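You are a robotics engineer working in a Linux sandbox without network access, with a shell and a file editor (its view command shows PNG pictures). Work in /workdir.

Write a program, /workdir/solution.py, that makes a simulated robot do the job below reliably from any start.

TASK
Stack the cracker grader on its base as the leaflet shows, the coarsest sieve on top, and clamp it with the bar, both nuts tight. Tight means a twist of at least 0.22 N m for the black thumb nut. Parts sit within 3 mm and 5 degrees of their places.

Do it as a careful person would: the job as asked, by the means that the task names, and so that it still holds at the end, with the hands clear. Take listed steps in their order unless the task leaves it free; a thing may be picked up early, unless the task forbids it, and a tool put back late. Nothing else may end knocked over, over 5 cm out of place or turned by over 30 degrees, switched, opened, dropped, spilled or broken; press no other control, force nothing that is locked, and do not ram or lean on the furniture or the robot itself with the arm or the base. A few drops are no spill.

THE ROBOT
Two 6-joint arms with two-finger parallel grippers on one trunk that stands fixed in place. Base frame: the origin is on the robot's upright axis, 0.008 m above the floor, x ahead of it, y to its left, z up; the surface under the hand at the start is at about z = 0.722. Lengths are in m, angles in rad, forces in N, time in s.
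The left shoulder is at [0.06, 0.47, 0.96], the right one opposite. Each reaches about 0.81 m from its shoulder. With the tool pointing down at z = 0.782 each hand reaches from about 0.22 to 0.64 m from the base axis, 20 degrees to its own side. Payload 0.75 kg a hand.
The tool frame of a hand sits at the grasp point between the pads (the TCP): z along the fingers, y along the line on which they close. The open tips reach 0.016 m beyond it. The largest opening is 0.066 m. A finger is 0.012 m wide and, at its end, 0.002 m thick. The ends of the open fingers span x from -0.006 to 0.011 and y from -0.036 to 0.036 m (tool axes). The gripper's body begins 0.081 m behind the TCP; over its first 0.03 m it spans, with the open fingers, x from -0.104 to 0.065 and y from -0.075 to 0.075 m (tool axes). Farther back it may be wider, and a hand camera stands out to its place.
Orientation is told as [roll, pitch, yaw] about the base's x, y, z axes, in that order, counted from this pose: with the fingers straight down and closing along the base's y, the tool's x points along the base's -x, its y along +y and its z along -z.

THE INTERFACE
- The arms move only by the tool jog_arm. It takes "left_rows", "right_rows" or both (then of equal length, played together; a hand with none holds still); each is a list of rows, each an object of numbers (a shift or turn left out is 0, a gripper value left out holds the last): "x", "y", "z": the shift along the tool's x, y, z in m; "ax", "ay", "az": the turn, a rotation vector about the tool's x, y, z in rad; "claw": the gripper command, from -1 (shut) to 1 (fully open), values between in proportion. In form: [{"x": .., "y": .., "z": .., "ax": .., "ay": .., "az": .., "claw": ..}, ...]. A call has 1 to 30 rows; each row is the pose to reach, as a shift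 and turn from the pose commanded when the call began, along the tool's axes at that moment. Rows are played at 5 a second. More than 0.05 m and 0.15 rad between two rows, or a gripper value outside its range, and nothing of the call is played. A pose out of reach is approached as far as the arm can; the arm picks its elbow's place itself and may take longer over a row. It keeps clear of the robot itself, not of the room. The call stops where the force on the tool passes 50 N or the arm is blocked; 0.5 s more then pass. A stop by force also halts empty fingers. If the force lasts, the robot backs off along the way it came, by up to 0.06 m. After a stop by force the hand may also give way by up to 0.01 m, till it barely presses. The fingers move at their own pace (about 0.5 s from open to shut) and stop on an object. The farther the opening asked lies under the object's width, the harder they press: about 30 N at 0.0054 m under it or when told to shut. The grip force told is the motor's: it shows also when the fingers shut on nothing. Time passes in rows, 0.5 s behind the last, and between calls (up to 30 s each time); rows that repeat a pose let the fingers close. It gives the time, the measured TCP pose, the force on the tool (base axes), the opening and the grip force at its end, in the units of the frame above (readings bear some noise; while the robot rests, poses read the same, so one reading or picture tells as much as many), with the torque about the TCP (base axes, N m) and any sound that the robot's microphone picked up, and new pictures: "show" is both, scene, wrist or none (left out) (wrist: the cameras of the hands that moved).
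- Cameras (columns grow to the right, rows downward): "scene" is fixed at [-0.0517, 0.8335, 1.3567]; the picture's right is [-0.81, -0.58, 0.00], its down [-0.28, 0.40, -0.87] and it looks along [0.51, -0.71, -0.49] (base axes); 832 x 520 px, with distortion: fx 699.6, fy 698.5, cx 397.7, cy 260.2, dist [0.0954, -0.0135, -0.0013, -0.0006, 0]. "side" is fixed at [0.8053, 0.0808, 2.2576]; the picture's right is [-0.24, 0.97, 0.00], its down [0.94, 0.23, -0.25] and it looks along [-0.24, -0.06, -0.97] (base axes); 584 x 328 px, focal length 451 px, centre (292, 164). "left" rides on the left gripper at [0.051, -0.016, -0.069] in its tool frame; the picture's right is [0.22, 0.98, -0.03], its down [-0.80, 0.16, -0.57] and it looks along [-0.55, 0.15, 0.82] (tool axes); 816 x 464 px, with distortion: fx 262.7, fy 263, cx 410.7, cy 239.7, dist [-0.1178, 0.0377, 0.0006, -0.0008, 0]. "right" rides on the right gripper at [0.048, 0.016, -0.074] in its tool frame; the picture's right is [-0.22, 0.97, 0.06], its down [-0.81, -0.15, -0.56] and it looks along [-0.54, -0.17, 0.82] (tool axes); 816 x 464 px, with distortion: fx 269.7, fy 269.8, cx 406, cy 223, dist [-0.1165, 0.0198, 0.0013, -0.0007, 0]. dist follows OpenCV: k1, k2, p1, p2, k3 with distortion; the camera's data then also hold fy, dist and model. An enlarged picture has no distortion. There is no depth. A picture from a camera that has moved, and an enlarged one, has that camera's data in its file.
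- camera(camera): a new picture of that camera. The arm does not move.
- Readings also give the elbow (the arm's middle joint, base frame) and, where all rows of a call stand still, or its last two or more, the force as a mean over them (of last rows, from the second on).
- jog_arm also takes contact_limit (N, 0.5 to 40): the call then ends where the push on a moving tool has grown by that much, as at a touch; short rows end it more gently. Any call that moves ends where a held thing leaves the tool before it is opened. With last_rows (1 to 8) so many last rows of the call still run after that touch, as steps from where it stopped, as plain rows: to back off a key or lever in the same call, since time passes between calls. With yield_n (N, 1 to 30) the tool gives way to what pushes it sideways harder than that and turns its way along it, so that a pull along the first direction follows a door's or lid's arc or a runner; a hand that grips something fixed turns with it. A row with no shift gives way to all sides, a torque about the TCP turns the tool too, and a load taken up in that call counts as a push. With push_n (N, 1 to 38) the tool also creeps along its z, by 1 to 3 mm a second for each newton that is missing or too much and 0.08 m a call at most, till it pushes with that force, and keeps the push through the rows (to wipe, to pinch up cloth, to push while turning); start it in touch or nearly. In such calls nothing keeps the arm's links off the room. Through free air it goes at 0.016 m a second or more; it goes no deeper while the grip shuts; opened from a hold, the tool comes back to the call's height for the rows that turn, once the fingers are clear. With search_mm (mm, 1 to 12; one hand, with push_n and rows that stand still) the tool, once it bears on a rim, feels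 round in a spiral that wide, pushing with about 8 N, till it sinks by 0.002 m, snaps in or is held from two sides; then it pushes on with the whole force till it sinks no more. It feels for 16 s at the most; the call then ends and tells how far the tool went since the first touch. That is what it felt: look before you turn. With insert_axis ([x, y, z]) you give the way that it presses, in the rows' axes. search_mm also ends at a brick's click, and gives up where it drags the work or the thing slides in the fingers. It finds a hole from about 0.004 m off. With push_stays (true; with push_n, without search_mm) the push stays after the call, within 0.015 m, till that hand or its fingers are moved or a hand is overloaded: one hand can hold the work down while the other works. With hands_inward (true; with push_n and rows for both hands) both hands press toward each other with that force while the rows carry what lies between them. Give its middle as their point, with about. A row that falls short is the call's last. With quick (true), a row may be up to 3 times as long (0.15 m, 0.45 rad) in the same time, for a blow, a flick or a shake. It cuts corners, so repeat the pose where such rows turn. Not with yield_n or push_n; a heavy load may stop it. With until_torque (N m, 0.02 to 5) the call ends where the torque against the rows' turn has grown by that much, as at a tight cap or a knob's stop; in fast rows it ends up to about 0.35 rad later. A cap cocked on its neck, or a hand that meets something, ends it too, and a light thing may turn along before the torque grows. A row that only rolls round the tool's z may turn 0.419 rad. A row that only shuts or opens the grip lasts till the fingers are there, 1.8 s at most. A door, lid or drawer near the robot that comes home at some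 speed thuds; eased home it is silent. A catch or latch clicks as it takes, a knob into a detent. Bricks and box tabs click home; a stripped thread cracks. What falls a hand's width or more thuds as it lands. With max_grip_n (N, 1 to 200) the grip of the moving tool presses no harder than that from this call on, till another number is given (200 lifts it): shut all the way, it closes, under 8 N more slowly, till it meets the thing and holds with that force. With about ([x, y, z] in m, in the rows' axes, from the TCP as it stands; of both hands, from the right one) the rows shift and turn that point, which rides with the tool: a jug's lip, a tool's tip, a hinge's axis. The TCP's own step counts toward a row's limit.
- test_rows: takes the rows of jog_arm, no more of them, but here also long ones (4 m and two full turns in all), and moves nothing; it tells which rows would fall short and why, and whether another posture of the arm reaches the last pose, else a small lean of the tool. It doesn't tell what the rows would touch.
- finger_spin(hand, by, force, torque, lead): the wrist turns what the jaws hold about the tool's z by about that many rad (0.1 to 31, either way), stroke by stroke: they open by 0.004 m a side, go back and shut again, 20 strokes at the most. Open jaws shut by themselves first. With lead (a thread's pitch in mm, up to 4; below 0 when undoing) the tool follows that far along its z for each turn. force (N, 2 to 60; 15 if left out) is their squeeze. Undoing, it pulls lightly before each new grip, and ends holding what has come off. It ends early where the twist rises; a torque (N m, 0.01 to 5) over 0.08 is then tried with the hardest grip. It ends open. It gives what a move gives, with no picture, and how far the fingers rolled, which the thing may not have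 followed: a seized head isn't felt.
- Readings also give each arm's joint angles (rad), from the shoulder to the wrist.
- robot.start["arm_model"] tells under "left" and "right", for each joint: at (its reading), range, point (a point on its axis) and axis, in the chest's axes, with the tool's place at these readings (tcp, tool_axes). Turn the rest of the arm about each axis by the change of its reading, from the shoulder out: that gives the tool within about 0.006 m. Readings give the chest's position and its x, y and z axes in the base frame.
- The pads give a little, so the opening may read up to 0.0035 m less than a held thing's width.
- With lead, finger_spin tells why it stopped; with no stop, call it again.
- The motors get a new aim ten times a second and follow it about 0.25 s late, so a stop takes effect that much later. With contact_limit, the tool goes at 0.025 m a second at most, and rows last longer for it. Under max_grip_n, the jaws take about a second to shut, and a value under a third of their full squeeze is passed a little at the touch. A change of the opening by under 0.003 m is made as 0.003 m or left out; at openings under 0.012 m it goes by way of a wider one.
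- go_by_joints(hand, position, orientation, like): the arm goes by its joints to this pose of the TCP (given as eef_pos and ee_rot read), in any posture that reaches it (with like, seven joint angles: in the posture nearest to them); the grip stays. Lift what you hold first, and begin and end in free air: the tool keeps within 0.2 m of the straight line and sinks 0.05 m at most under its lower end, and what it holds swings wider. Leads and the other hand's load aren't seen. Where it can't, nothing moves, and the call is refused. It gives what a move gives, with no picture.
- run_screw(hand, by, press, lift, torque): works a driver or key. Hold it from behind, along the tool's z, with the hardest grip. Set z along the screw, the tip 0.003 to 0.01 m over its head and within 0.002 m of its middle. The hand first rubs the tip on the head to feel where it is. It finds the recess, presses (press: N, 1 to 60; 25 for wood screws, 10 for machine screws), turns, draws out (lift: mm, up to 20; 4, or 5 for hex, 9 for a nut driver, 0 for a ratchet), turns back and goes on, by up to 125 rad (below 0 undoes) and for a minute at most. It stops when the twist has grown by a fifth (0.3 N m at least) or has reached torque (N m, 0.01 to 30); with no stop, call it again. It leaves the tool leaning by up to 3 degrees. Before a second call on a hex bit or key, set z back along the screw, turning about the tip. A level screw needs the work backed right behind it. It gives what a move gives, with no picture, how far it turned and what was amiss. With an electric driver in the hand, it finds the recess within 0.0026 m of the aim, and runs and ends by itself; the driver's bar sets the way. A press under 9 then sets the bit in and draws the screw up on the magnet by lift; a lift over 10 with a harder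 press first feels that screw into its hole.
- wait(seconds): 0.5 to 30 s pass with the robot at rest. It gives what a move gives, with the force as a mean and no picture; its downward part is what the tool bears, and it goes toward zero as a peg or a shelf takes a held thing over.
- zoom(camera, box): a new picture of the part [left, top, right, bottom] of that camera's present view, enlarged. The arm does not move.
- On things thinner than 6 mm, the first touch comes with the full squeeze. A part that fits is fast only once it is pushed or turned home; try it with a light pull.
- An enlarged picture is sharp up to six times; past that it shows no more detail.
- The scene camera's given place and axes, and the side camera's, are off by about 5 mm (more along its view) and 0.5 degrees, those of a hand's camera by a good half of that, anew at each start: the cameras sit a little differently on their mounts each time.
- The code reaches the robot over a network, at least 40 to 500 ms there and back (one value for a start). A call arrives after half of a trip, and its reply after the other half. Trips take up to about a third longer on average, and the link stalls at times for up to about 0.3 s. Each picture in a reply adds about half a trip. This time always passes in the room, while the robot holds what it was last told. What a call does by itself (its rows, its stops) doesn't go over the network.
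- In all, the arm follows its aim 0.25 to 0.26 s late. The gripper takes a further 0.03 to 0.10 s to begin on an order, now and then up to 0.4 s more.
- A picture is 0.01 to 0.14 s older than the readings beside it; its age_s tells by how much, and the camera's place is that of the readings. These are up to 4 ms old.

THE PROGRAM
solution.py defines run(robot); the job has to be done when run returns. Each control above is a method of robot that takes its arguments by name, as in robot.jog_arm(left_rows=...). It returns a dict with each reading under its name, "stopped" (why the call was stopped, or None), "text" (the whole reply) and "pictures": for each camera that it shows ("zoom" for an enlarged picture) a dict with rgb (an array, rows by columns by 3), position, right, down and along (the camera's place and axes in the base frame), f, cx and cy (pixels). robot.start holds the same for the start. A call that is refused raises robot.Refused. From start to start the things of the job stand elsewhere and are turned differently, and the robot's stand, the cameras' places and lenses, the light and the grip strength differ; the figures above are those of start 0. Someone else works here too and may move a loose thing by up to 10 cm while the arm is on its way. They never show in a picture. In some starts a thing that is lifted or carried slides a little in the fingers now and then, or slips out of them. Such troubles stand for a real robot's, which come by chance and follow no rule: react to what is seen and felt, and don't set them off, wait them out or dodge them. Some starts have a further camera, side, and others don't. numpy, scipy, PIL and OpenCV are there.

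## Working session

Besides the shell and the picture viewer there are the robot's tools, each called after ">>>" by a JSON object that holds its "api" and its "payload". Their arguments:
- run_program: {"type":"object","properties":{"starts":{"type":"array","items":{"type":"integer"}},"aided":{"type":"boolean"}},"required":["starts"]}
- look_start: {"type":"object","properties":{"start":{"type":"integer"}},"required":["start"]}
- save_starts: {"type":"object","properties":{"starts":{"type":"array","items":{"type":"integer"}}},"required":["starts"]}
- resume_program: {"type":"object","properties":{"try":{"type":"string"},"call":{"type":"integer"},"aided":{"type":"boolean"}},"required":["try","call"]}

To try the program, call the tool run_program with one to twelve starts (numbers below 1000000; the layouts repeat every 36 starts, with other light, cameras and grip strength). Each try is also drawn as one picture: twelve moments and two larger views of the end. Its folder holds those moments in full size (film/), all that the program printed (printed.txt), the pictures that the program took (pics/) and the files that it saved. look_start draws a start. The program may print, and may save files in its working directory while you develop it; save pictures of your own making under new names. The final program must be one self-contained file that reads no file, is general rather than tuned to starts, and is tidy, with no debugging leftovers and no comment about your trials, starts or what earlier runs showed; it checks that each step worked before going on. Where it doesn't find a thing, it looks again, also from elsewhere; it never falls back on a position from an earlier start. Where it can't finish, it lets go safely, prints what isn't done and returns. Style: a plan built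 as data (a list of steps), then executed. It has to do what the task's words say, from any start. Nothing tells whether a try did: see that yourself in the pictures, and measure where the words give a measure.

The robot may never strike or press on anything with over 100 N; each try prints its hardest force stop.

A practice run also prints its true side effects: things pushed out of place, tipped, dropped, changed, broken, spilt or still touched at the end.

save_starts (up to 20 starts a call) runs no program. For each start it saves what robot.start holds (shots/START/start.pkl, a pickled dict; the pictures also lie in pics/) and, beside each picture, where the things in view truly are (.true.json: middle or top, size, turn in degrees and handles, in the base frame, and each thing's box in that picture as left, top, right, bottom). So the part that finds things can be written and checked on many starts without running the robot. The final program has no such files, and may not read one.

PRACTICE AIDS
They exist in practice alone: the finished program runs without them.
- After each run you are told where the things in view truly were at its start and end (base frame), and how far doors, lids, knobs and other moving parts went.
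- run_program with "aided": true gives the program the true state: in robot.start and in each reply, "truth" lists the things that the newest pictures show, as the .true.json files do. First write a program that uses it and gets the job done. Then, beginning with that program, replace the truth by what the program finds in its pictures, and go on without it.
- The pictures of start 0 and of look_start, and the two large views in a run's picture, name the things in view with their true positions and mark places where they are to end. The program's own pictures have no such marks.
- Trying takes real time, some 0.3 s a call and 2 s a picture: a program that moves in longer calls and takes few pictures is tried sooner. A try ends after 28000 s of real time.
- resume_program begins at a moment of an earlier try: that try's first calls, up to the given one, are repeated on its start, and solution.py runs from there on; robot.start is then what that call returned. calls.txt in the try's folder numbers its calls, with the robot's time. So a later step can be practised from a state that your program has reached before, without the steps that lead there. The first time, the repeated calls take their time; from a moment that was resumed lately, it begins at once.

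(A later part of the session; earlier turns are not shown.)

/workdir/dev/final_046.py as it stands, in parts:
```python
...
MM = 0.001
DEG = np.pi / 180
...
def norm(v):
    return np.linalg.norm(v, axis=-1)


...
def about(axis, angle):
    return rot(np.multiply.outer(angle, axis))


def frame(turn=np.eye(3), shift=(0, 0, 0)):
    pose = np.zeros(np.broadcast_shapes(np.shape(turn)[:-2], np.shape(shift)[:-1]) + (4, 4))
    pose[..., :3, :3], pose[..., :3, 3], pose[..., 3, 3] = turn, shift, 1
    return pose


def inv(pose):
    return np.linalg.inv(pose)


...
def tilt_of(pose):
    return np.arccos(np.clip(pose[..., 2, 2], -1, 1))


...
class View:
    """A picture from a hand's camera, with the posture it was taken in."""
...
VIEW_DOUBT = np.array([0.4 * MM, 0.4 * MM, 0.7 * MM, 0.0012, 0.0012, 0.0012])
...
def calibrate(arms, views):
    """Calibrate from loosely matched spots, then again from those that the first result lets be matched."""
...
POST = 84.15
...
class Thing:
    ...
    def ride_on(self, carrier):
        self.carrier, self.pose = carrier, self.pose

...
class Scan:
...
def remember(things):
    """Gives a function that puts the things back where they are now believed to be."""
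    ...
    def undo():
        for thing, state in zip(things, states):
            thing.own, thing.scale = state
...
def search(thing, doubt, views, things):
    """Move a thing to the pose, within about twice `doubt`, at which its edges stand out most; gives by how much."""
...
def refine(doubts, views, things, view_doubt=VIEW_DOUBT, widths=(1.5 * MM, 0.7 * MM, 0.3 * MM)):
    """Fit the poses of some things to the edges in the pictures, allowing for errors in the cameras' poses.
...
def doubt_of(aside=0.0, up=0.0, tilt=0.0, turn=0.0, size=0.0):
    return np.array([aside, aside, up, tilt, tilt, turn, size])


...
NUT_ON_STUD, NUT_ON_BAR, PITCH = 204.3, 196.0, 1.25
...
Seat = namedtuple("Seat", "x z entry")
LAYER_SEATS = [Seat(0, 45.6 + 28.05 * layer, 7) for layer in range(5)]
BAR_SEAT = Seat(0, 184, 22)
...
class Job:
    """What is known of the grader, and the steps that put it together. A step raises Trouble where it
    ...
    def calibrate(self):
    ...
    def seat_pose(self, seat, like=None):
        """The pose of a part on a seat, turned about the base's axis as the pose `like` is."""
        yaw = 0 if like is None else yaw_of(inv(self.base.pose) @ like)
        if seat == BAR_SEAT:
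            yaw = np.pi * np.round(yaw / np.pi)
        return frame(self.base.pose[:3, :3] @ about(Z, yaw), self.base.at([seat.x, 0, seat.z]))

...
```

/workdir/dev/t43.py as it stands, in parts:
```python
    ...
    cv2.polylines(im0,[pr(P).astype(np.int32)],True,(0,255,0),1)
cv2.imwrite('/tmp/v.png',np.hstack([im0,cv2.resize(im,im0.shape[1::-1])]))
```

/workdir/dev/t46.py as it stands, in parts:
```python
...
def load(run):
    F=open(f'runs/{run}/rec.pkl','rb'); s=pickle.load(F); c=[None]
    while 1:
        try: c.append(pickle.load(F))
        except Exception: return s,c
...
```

View /workdir/runs/048_start6273/film.png

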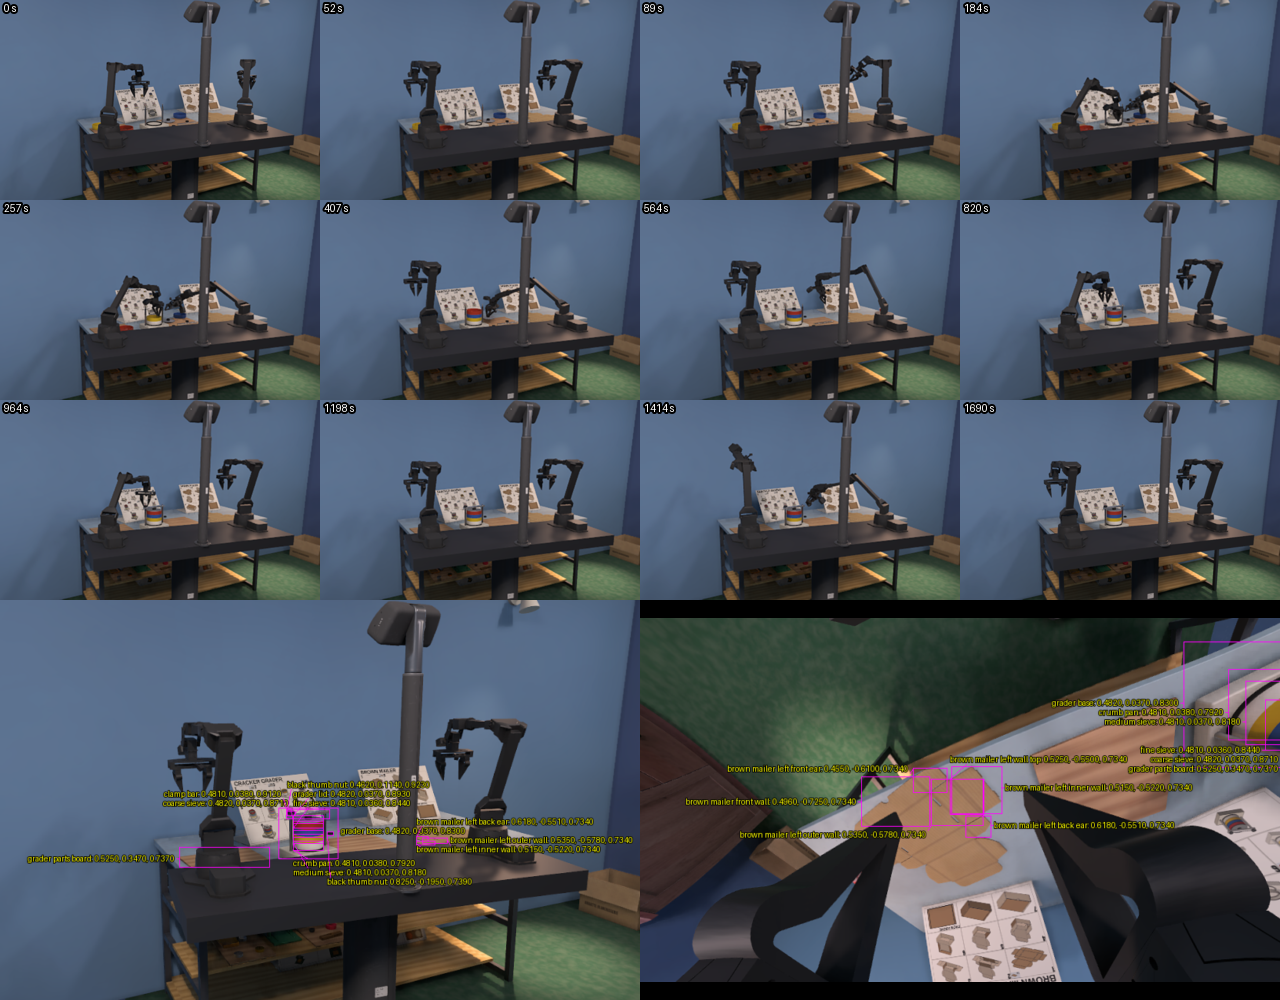

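```bash
cd /workdir; grep -n go_by_joints runs/048_start6273/calls.txt; ls runs/048_start6273/pics | grep -v json | tr '\n' ' ' | sed 's/_zoom.png/z/g; s/.png//g'; f=$(ls runs/048_start6273/pics/*.json | tail -1); cat $f | head -c 700
```

```text
1:1 0.8 s go_by_joints
3:3 5.4 s go_by_joints
314:314 481.1 s go_by_joints
315:315 481.9 s go_by_joints
345:345 540.9 s go_by_joints
346:346 541.7 s go_by_joints
000_left 000_right 000_scene 000_side 007_left 010_left 013_left 015_left 018_left 022_left 024_left 027_left 029_left 032_left 034_left 038_right 041_right 043_right 046_right 049_right 053_right 055_right 058_right 060_right 063_right 065_right 070z 072z 075z 079z 084_left 087_left 092_left 096_left 098_left 101z 120_left 121z 130_left 131z 134_left 138_left 144_left 148_left 150_left 152z 171_left 172z 181_left 182z 185_right 190_right 197_right 202_right 204_right 206z 220_right 221z 229_right 230z 234_left 237_left 244_left 250_left 252_left 254z 274_left 275z 281_left 282z 286_right 290_right 295_right 299_right 301_right 304z 330_right 331z 335_right 336z 341_right 344_right 348_right 363z 367z 370z 374_right 378_right 396z 400z 403z 408_right 411_right 416_right 418_right 420_right 422z 426z 446_right 447z 451_right 452z 455z 458z 461z 464z 469z 471z 495_right 497z 501z 506z 511z 514z 516z 519z 523z 530z 531z 541z 543z 547z 551z 569z 584z 627z 629z 633z 636z 639z 642z 652z 656z 658z 662_left 664_left 666_left 668_left 670_left 672_left 674_left 676_left 678_left 680_left 682_left 686_right 688_right 690_right 692_right 694_right 697_right 699_right 701_right 703_right 705_right 707_right 710z 712z 723z 725z 727z 729z 732z 742z 744z 749z 751z 753z 764z 766z 770z 773z 775z 786z 788z 792z 794z 796z 808z 810z 814z 816z 818z 830z 832z 836z 838z 840z 851z 853z 857z 860z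 862z {"position": [0.1999, -0.0008, 1.0623], "right": [0.0437, -0.9985, 0.0336], "down": [-0.9959, -0.0462, -0.079], "along": [0.0804, -0.03, -0.9963], "f": 475.1, "cx": 419.8, "cy": 468.2, "age_s": 0.014}
```

```bash
cd /workdir && python3 - <<'E'
import cv2,glob,numpy as np
ims=[]
for n in (341,348,363,367,378,396,400,403,411,652,656,723):
    p=[p for p in glob.glob(f'runs/048_start6273/pics/{n}_*.png')][0]
    im=cv2.imread(p); h,w=im.shape[:2]; s=min(490/w,330/h); im=cv2.resize(im,None,fx=s,fy=s,interpolation=cv2.INTER_AREA)
    o=np.zeros((330,490,3),np.uint8); o[:im.shape[0],:im.shape[1]]=im[:330,:490]; cv2.putText(o,str(n),(4,22),0,0.8,(0,255,255),2); ims.append(o)
cv2.imwrite('/tmp/v.png',np.vstack([np.hstack(ims[i:i+4]) for i in (0,4,8)]))
E
```

```text
(no output)
```

View /tmp/v.png

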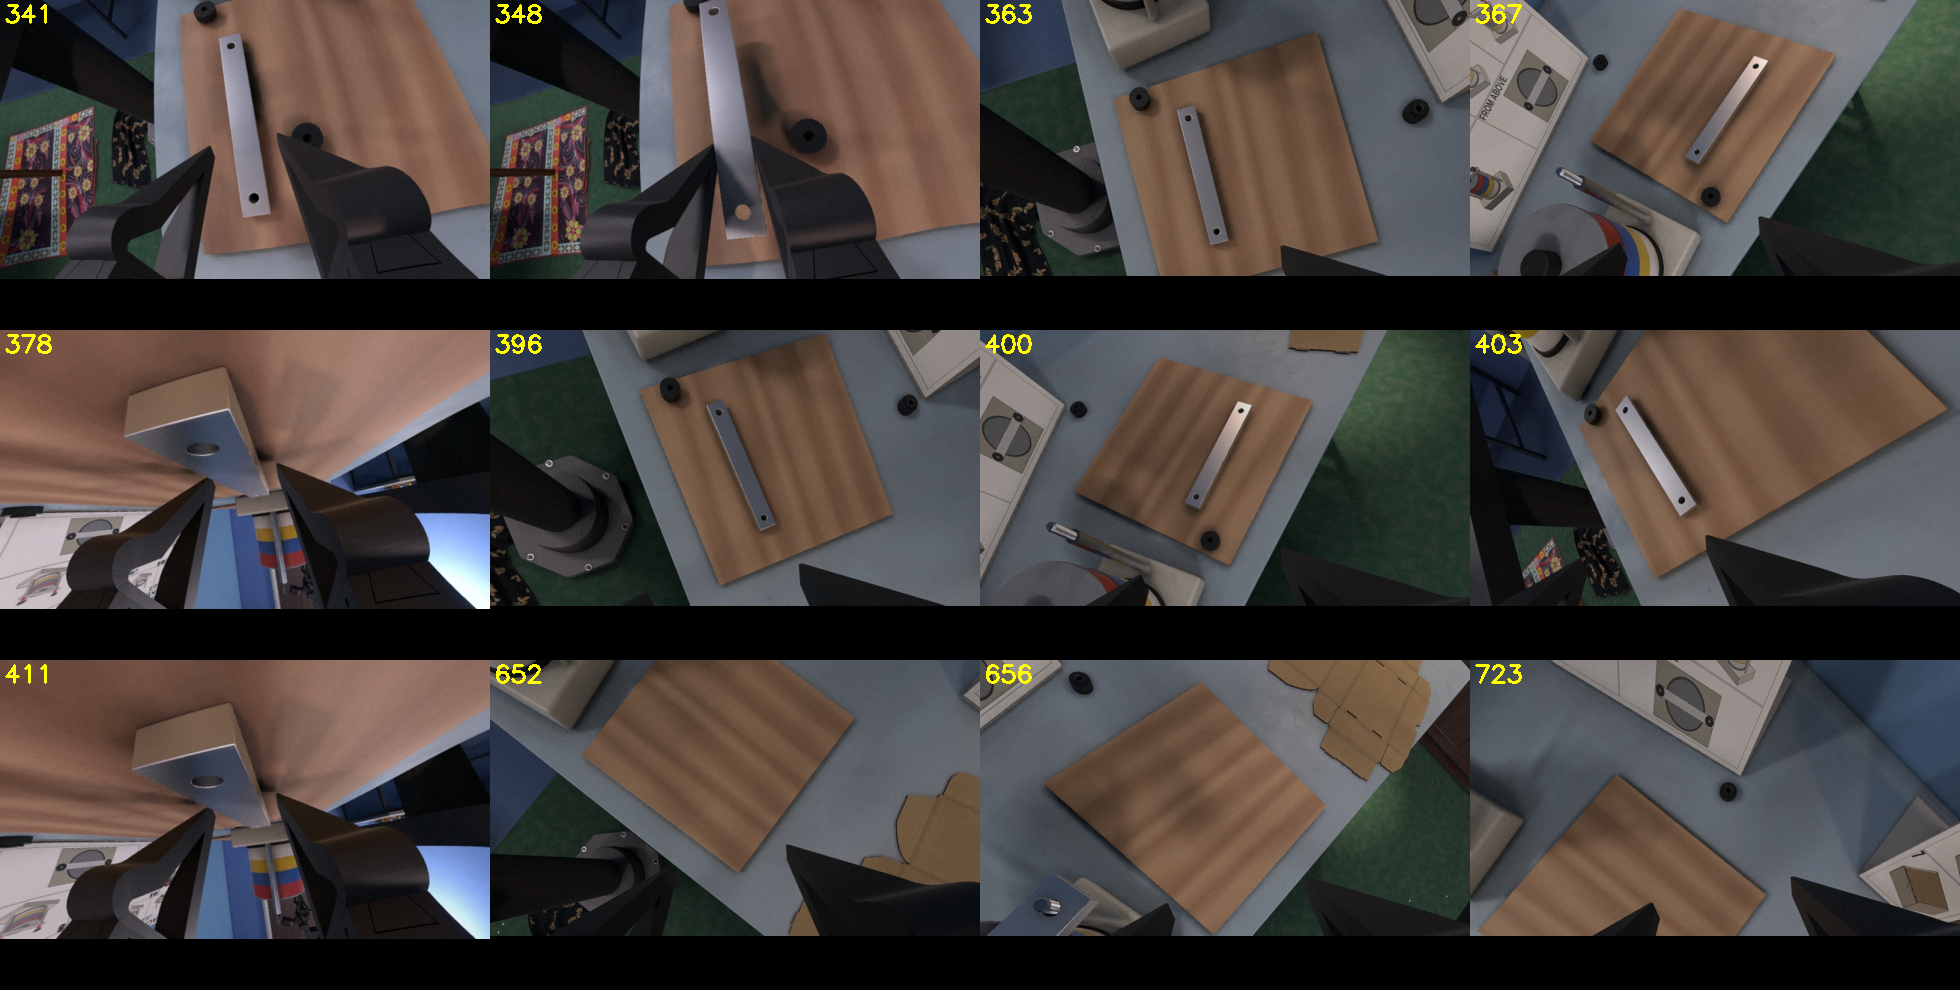

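```bash
cd /workdir && sed -n 1,75p src/c_view.py | grep -v DBG; grep -v DBG src/e_fit.py | sed -n 1,135p; grep -n "class Thing" -A48 src/d_shapes.py; ls runs/048_start6199/pics | grep -v json | tail -7; cat dev/sol.py | head
```

```text
# ---------------------------------------------------------------- pictures and calibration

class View:
    """A picture from a hand's camera, with the posture it was taken in."""

    def __init__(self, arm, picture, balls=()):
        self.arm, self.rgb, self.opening, self.balls = arm, np.asarray(picture["rgb"]), arm.opening, balls
        self.focal = np.array([picture["f"], picture.get("fy", picture["f"])], float)
        self.centre = np.array([picture["cx"], picture["cy"]]) - 0.5
        self.dist = np.array(picture.get("dist", np.zeros(5)), float)
        self.size = np.array(self.rgb.shape[1::-1])
        radii = np.linspace(1, 2.6, 33)
        self.field = radii[np.cumprod(1 + 3 * self.dist[0] * radii ** 2 + 5 * self.dist[1] * radii ** 4 > 0.05) > 0].max()
        self.read = arm.ik(told_camera_pose(picture) @ inv(arm.told_mount))
        self.locate()
        self.free = self.past_fingers(1.5 * MM) > 0

    def locate(self, error=np.zeros(6)):
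        self.pose = nudged(self.arm.fk(self.read + self.arm.offset) @ self.arm.mount, error)

    def lens(self, local):
        """Pixels of points in the camera's axes."""
        xy = local[..., :2] / np.maximum(local[..., 2:], 1e-3)
        beyond = np.maximum(norm(xy) / self.field, 1)[..., None]
        x, y = np.moveaxis(xy / beyond, -1, 0)
        k1, k2, p1, p2, k3 = self.dist
        r2 = x * x + y * y
        radial = 1 + r2 * (k1 + r2 * (k2 + r2 * k3))
        bent = np.stack([x * radial + 2 * p1 * x * y + p2 * (r2 + 2 * x * x),
                         y * radial + 2 * p2 * x * y + p1 * (r2 + 2 * y * y)], -1)
        return bent * beyond * self.focal + self.centre

    def project(self, points):
        return self.lens((points - self.pose[:3, 3]) @ self.pose[:3, :3])

    def rays(self, pixels):
        matrix = np.array([[self.focal[0], 0, self.centre[0]], [0, self.focal[1], self.centre[1]], [0, 0, 1]])
        return cv2.undistortPointsIter(pixels[:, None], matrix, self.dist, None, None, (3, 40, 1e-8))[:, 0]

    def past_fingers(self, margin):
        """Mask of the pixels that the hand's own fingers, grown by `margin`, leave free."""
        mask = np.ones(self.rgb.shape[:2], np.uint8)
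        grown = (FINGER[:, None] + margin * np.vstack([np.eye(3), -np.eye(3)])).reshape(-1, 3) + Y * self.opening / 2
        for side in (1, -1):
            pixels = self.lens(carry(inv(self.arm.mount), grown * [1, side, 1]))
            cv2.fillConvexPoly(mask, cv2.convexHull(np.clip(pixels, -3e4, 3e4).astype(np.int32)), 0)
        return mask

    def shows(self, points):
        """Which points lie in the picture, clear of the hand's own fingers."""
        pixels = np.round(self.project(points)).astype(int)
        inside = np.all((pixels > 3) & (pixels < self.size - 4), -1) & ((points - self.pose[:3, 3]) @ self.pose[:3, 2] > 0.02)
        return inside & self.free[pixels[..., 1] * inside, pixels[..., 0] * inside]

    def sees(self, points, things, own=None):
        return self.shows(points) & ~hidden_by(things, self.balls, self.pose[:3, 3], points, own)

    def blurred(self, width):
        return cv2.GaussianBlur(self.rgb.astype(np.float32), (0, 0), width)

    def colours(self, points):
        pixels = self.project(points).astype(np.float32).reshape(len(points), -1, 2)
        return cv2.remap(self.rgb, pixels, None, cv2.INTER_LINEAR).reshape(points.shape).astype(np.float32)


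def features(view):
    """Rays to the distinct spots of a picture, and how each looks."""
    sift = cv2.SIFT_create(1200, contrastThreshold=0.012, enable_precise_upscale=True)
    spots, looks = sift.detectAndCompute(cv2.cvtColor(view.rgb, cv2.COLOR_RGB2GRAY), view.past_fingers(5 * MM))
    if len(spots) < 2:
        return np.tile(Z, (2, 1)), np.zeros((2, 128), np.float32)
    return np.c_[view.rays(np.array([s.pt for s in spots])), np.ones(len(spots))], np.sqrt(looks / looks.sum(1)[:, None])


def tracks(views, found, gate):
# ---------------------------------------------------------------- fitting shapes to pictures

class Scan:
    """A picture's contrast on short lines across the edges of a thing, where it is believed to be.

    `strength[i, j]` is for point i, at `(j - STEPS) * step` across its edge, measured at the thing.
    """
    STEPS = 20

    def __init__(self, view, thing, things, reach):
        self.view, self.thing = view, thing
        eye = view.pose[:3, 3]
        points, directions = thing.edges(eye)
        shown = view.sees(points, things, thing)
        self.points, directions = points[shown], directions[shown]
        self.normals = unit(np.cross(self.points - eye, directions))
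        if len(self.points) < 6:
            self.points = self.points[:0]
            return
        pixels = view.project(self.points)
        along = unit(view.project(self.points + 1e-4 * directions) - pixels)
        across = along[:, ::-1] * [1, -1]
        across = across * np.sum(across * (view.project(self.points + 1e-4 * self.normals) - pixels), 1)[:, None] / 1e-4
        self.pixel = 1 / np.median(norm(across))
        self.step = max(reach / self.STEPS, self.pixel / 2)
        blur = max(0.7, 0.7 * self.step / self.pixel)
        spots = (pixels[:, None] + across[:, None] * self.step * np.arange(-self.STEPS - 1, self.STEPS + 2)[:, None])
        picture = view.blurred(round(blur, 1))
        colours = np.mean([cv2.remap(picture, (spots + 2 * blur * k * along[:, None]).astype(np.float32), None,
                                     cv2.INTER_LINEAR, borderMode=cv2.BORDER_REPLICATE) for k in range(-2, 3)], 0)
        change = norm(colours[:, 2:] - colours[:, :-2]) * np.hypot(blur, 0.9) * self.pixel / self.step
        self.contrast = change / np.sqrt(0.3 + colours[:, 1:-1].mean(2) / 150)
        self.strength = self.contrast ** 2 / (self.contrast ** 2 + 12 * self.contrast + 40)

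    def slope(self, origin):
        """How the points move across their edges with a shift, a turn about `origin` and growth from it."""
        arrows = self.points - origin
        return np.c_[self.normals, np.cross(arrows, self.normals), np.sum(arrows * self.normals, 1)]

    def peaks(self):
        """For each point the places of its five sharpest edges, and their strengths."""
        before, here, after = self.contrast[:, :-2], self.contrast[:, 1:-1], self.contrast[:, 2:]
        strength = self.strength[:, 1:-1] * (here >= before) * (here > after)
        between = np.clip(0.5 * (after - before) / np.maximum(2 * here - before - after, 1e-6), -0.5, 0.5)
        best = np.argsort(-strength, 1)[:, :5]
        return (best + 1 - self.STEPS + np.take_along_axis(between, best, 1)) * self.step, np.take_along_axis(strength, best, 1)


def scans_of(thing, views, things, reach):
    things = things if thing in things else things + [thing]
    return [scan for view in views if len((scan := Scan(view, thing, things, reach)).points)]


def riders_on(carrier, things):
    return [thing for thing in things if thing.carrier is carrier]


def remember(things):
    """Gives a function that puts the things back where they are now believed to be."""
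    states = [(thing.own, thing.scale) for thing in things]

    def undo():
        for thing, state in zip(things, states):
            thing.own, thing.scale = state
    return undo


def search(thing, doubt, views, things):
    """Move a thing to the pose, within about twice `doubt`, at which its edges stand out most; gives by how much."""
    random = np.random.default_rng(0)
    doubt, origin = doubt * thing.shape.freedom, thing.pivot
    reach = 2.2 * np.hypot(max(doubt[:3]), max(doubt[3:]) * (thing.radius + norm(thing.local(origin)[:2]))) + 1.5 * MM
    scans = [scan for part in [thing] + riders_on(thing, things) for scan in scans_of(part, views, things, reach)]
    best = np.zeros((1, 7))
    for spread in (1.0, 0.4, 0.16, 0.06):
        tried = best[random.integers(len(best), size=1200)] + spread * random.normal(size=(1200, 7)) * (doubt > 0)
        tried = np.vstack([best, tried])
        score = -0.006 * norm(tried) ** 2
        for scan in scans:
            width = max(0.1 * reach * spread, 0.35 * MM) / scan.step
            table = ndimage.gaussian_filter1d(ndimage.maximum_filter1d(scan.strength, 2 * int(width) + 1), width)
            table = np.pad(table - table.mean(1, keepdims=True), ((0, 0), (1, 1))) / sum(len(s.points) for s in scans)
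            column = (tried * doubt) @ scan.slope(origin).T / scan.step + scan.STEPS + 1.5
            score += table[np.arange(len(table)), np.clip(column, 0, table.shape[1] - 1).astype(int)].sum(1)
        best = tried[np.argsort(-score)[:25]]
    change = best[0] * doubt
    place = origin + change[:3] + rot(change[3:6]) @ (thing.place - origin) * (1 + change[6])
    thing.pose, thing.scale = frame(rot(change[3:6]) @ thing.pose[:3, :3], place), thing.scale * (1 + change[6])
    return score.max()


def refine(doubts, views, things, view_doubt=VIEW_DOUBT, widths=(1.5 * MM, 0.7 * MM, 0.3 * MM)):
    """Fit the poses of some things to the edges in the pictures, allowing for errors in the cameras' poses.

    `doubts` gives for each thing how far it may shift, turn and grow; what rides on it goes along, with some play.
    Gives the share of a thing's visible edges that were found, for the thing and the level shift or turn that they fix worst.
    """
    count = len(doubts)
    doubts = doubts | {rider: doubt_of(0.6 * MM, turn=0.005) * (rider.shape is not NUT)
                       for thing in doubts for rider in riders_on(thing, things)}
    movers = list(doubts)
    spans = np.concatenate([doubts[thing] * thing.shape.freedom for thing in movers] + [view_doubt] * len(views))
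    state = np.zeros(len(spans))
    undo = remember(movers)
    originals, views = views, [copy.copy(view) for view in views]
    for width in widths:
        rows = []
        for thing in movers:
            for scan in scans_of(thing, views, things, 4 * width):
                slope = np.zeros((len(scan.points), len(state)))
                for mover in doubts.keys() & {thing, thing.carrier}:
                    slope[:, 7 * movers.index(mover):][:, :7] = scan.slope(mover.place)
                slope[:, 7 * len(movers) + 6 * views.index(scan.view):][:, :6] = -scan.slope(scan.view.pose[:3, 3])[:, :6]
                rows.append((slope, *scan.peaks(), np.full((len(slope), 1), scan.pixel)))
        if not rows:
            return 0
        normals, places, strength, pixel = map(np.vstack, zip(*rows))
        slope = normals * spans
        places = places + (slope @ state)[:, None]
        for looser in (1.6, 1.3, 1, 1, 1, 1):
            miss = places - (slope @ state)[:, None]
            pull = strength * np.exp(-0.5 * (miss / (looser * np.hypot(width, 0.8 * pixel))) ** 2)
            weight = pull.max(1) / (0.8 * pixel[:, 0] + 0.3 * MM) ** 2
            miss = np.sum(miss * pull ** 2, 1) / (np.sum(pull ** 2, 1) + 1e-12)
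            state = state + np.linalg.solve(slope.T @ (slope * weight[:, None]) + np.eye(len(state)),
                                            slope.T @ (weight * miss) - state)
        changes, errors = np.split(state * spans, [7 * len(movers)])
        undo()
        for thing, change in zip(movers[::-1], changes.reshape(-1, 7)[::-1]):
            thing.pose, thing.scale = nudged(thing.pose, change[:6]), thing.scale * (1 + change[6])
        for view, original, error in zip(views, originals, errors.reshape(-1, 6)):
            view.pose = nudged(original.pose, error)
    found = np.minimum(1, pull.max(1, keepdims=True) / 0.4)
    slopes = [normals[:, 7 * index:][:, :2] for index in range(count)]
    slopes += [normals[:, [7 * index + 5]] / 0.05 for index in range(count) if not movers[index].shape.round]
105:class Thing:
106-    """A part of the grader and where it is believed to be. It may ride on a carrier, a hand or the base;
107-    `own` is its pose in the carrier's frame."""
108-
109-    def __init__(self, name, shape, pose=None, scale=1.0, colour="pale"):
110-        self.name, self.shape, self.own, self.scale, self.colour, self.carrier = name, shape, pose, scale, colour, None
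111-
112-    @property
113-    def pose(self):
114-        return self.own if self.carrier is None else self.carrier.pose @ self.own
115-
116-    @pose.setter
117-    def pose(self, pose):
118-        self.own = pose if self.carrier is None else inv(self.carrier.pose) @ pose
119-
120-    def ride_on(self, carrier):
121-        self.carrier, self.pose = carrier, self.pose
122-
123-    @property
124-    def place(self):
125-        return self.pose[:3, 3]
126-
127-    @property
128-    def height(self):
129-        return self.shape.height * self.scale
130-
131-    @property
132-    def radius(self):
133-        return self.shape.radius * self.scale
134-
135-    @property
136-    def pivot(self):
137-        """The point about which it may have turned: the fingertips that hold it, else the middle of its face."""
138-        return carry(self.carrier.pose, FINGERTIP) if isinstance(self.carrier, Arm) else self.at(Z * self.shape.face / MM)
139-
140-    @property
141-    def outline(self):
142-        return self.edges(self.place + X)[0]
143-
144-    def local(self, points):
145-        return (points - self.place) @ self.pose[:3, :3] / self.scale
146-
147-    def at(self, points):
148-        """Points of the nominal shape, in mm, in the base frame."""
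149-        return carry(self.pose, np.asarray(points) * MM * self.scale)
150-
151-    def edges(self, eye):
152-        points, directions = self.shape.edges(self.local(eye))
153-        return self.at(points / MM), directions @ self.pose[:3, :3].T
632_zoom.png
646_zoom.png
684_zoom.png
686_zoom.png
689_zoom.png
692_zoom.png
694_zoom.png
"""Stack the cracker grader in the leaflet's order, lay the bar on it and tighten both nuts.

The arms first calibrate themselves from their hand cameras. Every part is then found by
fitting its outline to the pictures, and every step of the plan is checked the same way.
Lengths are in m and angles in rad; a pose is a 4 x 4 matrix in the base frame.
"""
import contextlib
import copy
import itertools
from collections import namedtuple
```

```bash
cd /workdir; cmp solution.py dev/final_046.py && cmp solution.py runs/048_start6199/solution.py && echo "solution.py is the file that was tried"; cat runs/048_start6199/pics/684_zoom.json; echo; cat runs/048_start6199/pics/$(ls runs/048_start6199/pics | grep _left.json | sed -n 2p); echo; grep -n "^def recognise" -A22 src/*.py | grep -v DBG | cut -d- -f3- | cut -c1-170; grep -n "^def doubt_of" -A4 src/*.py; grep -n "^VIEW_DOUBT" src/*.py
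```

```text
solution.py is the file that was tried
{"position": [0.2576, 0.0367, 0.9809], "right": [0.4867, 0.1515, 0.8603], "down": [-0.5503, -0.7117, 0.4367], "along": [0.6785, -0.686, -0.263], "f": 500.2, "cx": 393.5, "cy": 480.1, "age_s": 0.044}
{"position": [0.3037, 0.3871, 1.1125], "right": [0.2062, 0.978, -0.0331], "down": [0.5551, -0.089, 0.827], "along": [0.8057, -0.1889, -0.5613], "f": 263.9, "cx": 404.2, "cy": 233.2, "fy": 263.5, "dist": [-0.1099, 0.0384, 0.0003, -0.0004, 0], "model": "radial", "age_s": 0.047}
src/h_find.py:85:def recognise(thing, doubt, views, things, by_colour=True, least=0.5, guesses=()):
    """Fit a thing near where it is believed to be, if need be also from other guesses; False, leaving its pose,
    where it is not there. Glare can hide its colour, so that counts only where its edges are not plain."""
    def fit(guess):
        follow_guess(thing, guess, views, things)
        standing_out = search(thing, doubt, views, things)
        match = refine({thing: doubt}, views, things)
        plain = match > 0.8 and standing_out > 0.25
        return match * (standing_out > 0.08 and (plain or not by_colour or colour_of(thing, views, things) == thing.colour))
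    return best_fit(fit, zip([None, *guesses]), [thing, *things], least)


def find(thing, doubt, views, things, middle, half, heights):
    """Look for a thing in a whole area, with its foot at one of the heights; whether it was found."""
    before, others = thing.pose, [other for other in things if other is not thing]
    for thing.pose in likely_poses(thing, views, middle, half, heights):
        if (all(other.distance(thing.place + Z * thing.height / 2) > 5 * MM for other in others)
                and colour_of(thing, views, others) == thing.colour
                and recognise(thing, doubt, views, others, least=CLEAR_MATCH)):
            return True
    thing.pose = before
src/e_fit.py:165:def doubt_of(aside=0.0, up=0.0, tilt=0.0, turn=0.0, size=0.0):
src/e_fit.py-166-    return np.array([aside, aside, up, tilt, tilt, turn, size])
src/c_view.py:109:VIEW_DOUBT = np.array([0.4 * MM, 0.4 * MM, 0.7 * MM, 0.0012, 0.0012, 0.0012])
```

>>> {"api": "save_starts", "payload": {"starts": [6199,5052,5459,5496,5607,6014,6310]}}

```text
shots/6199: start.pkl, pics/000_scene.true.json, pics/000_right.true.json, pics/000_left.true.json, pics/000_side.true.json
shots/5052: start.pkl, pics/000_scene.true.json, pics/000_right.true.json, pics/000_left.true.json, pics/000_side.true.json
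shots/5459: start.pkl, pics/000_scene.true.json, pics/000_right.true.json, pics/000_left.true.json, pics/000_side.true.json
shots/5496: start.pkl, pics/000_scene.true.json, pics/000_right.true.json, pics/000_left.true.json, pics/000_side.true.json
shots/5607: start.pkl, pics/000_scene.true.json, pics/000_right.true.json, pics/000_left.true.json, pics/000_side.true.json
shots/6014: start.pkl, pics/000_scene.true.json, pics/000_right.true.json, pics/000_left.true.json, pics/000_side.true.json
shots/6310: start.pkl, pics/000_scene.true.json, pics/000_right.true.json, pics/000_left.true.json, pics/000_side.true.json
```

```bash
cd /workdir && cat > dev/t52.py <<'E'
import sys,glob,json,pickle,types,importlib.util
spec=importlib.util.spec_from_file_location('final','/workdir/dev/final_046.py'); m=importlib.util.module_from_spec(spec); spec.loader.exec_module(m); globals().update({k:v for k,v in vars(m).items() if not k.startswith('__')})
END={6199:(.511,-.021,.823,90,.919),5052:(.373,.08,.843,3,.949),5459:(.536,.112,.835,95,.938),5496:(.461,.131,.84,172,.939),
     5607:(.544,-.015,.818,-47,.911),6014:(.433,-.102,.842,-147,.942),6310:(.483,-.048,.827,-121,.923)}
def pic(p):
    d=json.load(open(p[:-4]+'.json')); d['rgb']=cv2.imread(p)[...,::-1].copy(); return d
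for s,(x,y,z,yaw,zn) in END.items():
    run=glob.glob(f'runs/04[678]_start{s}')[0]
    job=Job(types.SimpleNamespace(start=pickle.load(open(f'shots/{s}/start.pkl','rb'))))
    files=sorted(glob.glob(run+'/pics/*.png'),key=lambda p:int(p.split('/')[-1].split('_')[0]))[4:]
    calibrate(job.arms,[View(job.arms['right' in p.split('/')[-1]],pic(p)) for p in files[:22]])
    sc=(zn-z)/((NUT_ON_BAR+6.5-103)*MM); b=job.base; b.scale=sc; b.pose=frame(about(Z,yaw*DEG),(x,y,z-.103*sc)); job.things.append(b)
    for t,seat in zip([*job.layers,job.bar,*job.nuts],[*LAYER_SEATS,BAR_SEAT,Seat(POST,NUT_ON_BAR,0),Seat(-POST,NUT_ON_BAR,0)]):
        t.scale=sc; t.pose=job.seat_pose(seat); t.ride_on(b); job.things.append(t)
    views=[]
    for p in files[-5:]:
        opts=[]
        for arm in job.arms:
            arm.opening=.04; v=View(arm,pic(p)); undo=remember(job.things); was=b.pose
            try: sco=search(b,doubt_of(3*MM,2*MM,.006,.02),[v],job.things)
            except Exception: sco=-1
            v.pose=was@inv(b.pose)@v.pose; undo(); opts.append((sco,v))
        views.append(max(opts,key=score_of)[1])
    for _ in range(2):
        refine({b:doubt_of(MM,MM,.003,.01,.01)},views,job.things,3*VIEW_DOUBT)
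        for t in job.things[1:]: t.own=frame(t.own[:3,:3],t.own[:3,3]*b.scale/t.scale); t.scale=b.scale
    parts=[*job.layers,job.bar]
    for t in parts: t.ride_on(None)
    for _ in range(2): match=refine({b:doubt_of(MM,MM,.003,.01)}|{t:doubt_of(2*MM,.2*MM,0,.005) for t in parts},views,job.things,3*VIEW_DOUBT)
    print(s,'match %.2f'%match,'base tilt %.2f deg'%(tilt_of(b.pose)/DEG),' offsets mm (pan..lid, bar):',[round(float(norm((inv(b.pose)@t.pose)[:2,3])/MM),1) for t in parts],flush=True)
E
timeout 560 python3 dev/t52.py
```

```text
6199 match 0.89 base tilt 0.32 deg  offsets mm (pan..lid, bar): [0.7, 1.1, 1.2, 1.2, 1.8, 0.6]
5052 match 0.94 base tilt 0.07 deg  offsets mm (pan..lid, bar): [0.7, 0.6, 0.3, 1.1, 1.8, 0.5]
5459 match 0.94 base tilt 0.31 deg  offsets mm (pan..lid, bar): [0.8, 0.4, 0.6, 1.1, 1.8, 1.0]
5496 match 0.90 base tilt 0.13 deg  offsets mm (pan..lid, bar): [0.5, 0.6, 0.9, 1.0, 1.6, 1.1]
5607 match 0.88 base tilt 0.58 deg  offsets mm (pan..lid, bar): [0.4, 1.0, 1.6, 1.8, 1.2, 0.6]
6014 match 0.85 base tilt 0.23 deg  offsets mm (pan..lid, bar): [0.6, 0.7, 0.3, 0.6, 1.5, 0.3]
6310 match 0.70 base tilt 0.24 deg  offsets mm (pan..lid, bar): [0.4, 0.1, 0.2, 0.8, 1.7, 1.3]
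```

```bash
cd /workdir && cmp solution.py runs/048_start6310/solution.py && cmp solution.py runs/046_start5015/solution.py && python3 -m py_compile solution.py && echo "same file in all three batches; compiles"; grep -n -i -E "\bopen\(|imread|imwrite|pickle|truth|#DBG|\bLOG\b|trial|start [0-9]|earlier run|debug" solution.py || echo "no file access or leftovers"; grep -h -E "^(The grader|Not done)" runs/04[678]_*/printed.txt | sort | uniq -c; grep -c "left the tool" runs/04[678]_*/printed.txt | grep -v ":0"
```

```text
same file in all three batches; compiles
1002:        costs += (abs(rise - elevation) + np.log(reach / distance) - 2 * lines @ facing)[:, None]
1186:        colours.append(np.log(np.median(samples, 0) + 8) if len(samples) else np.full(3, np.nan))
1271:    colours = np.log(cv2.GaussianBlur(view.colours(points), (0, 0), 0.7) + 8)
      1 Not done: start the second nut; tighten the second nut; see that the layers stand in line
     35 The grader is stacked and clamped.
runs/046_start5237/printed.txt:1
runs/048_start5977/printed.txt:1
runs/048_start6273/printed.txt:2
```

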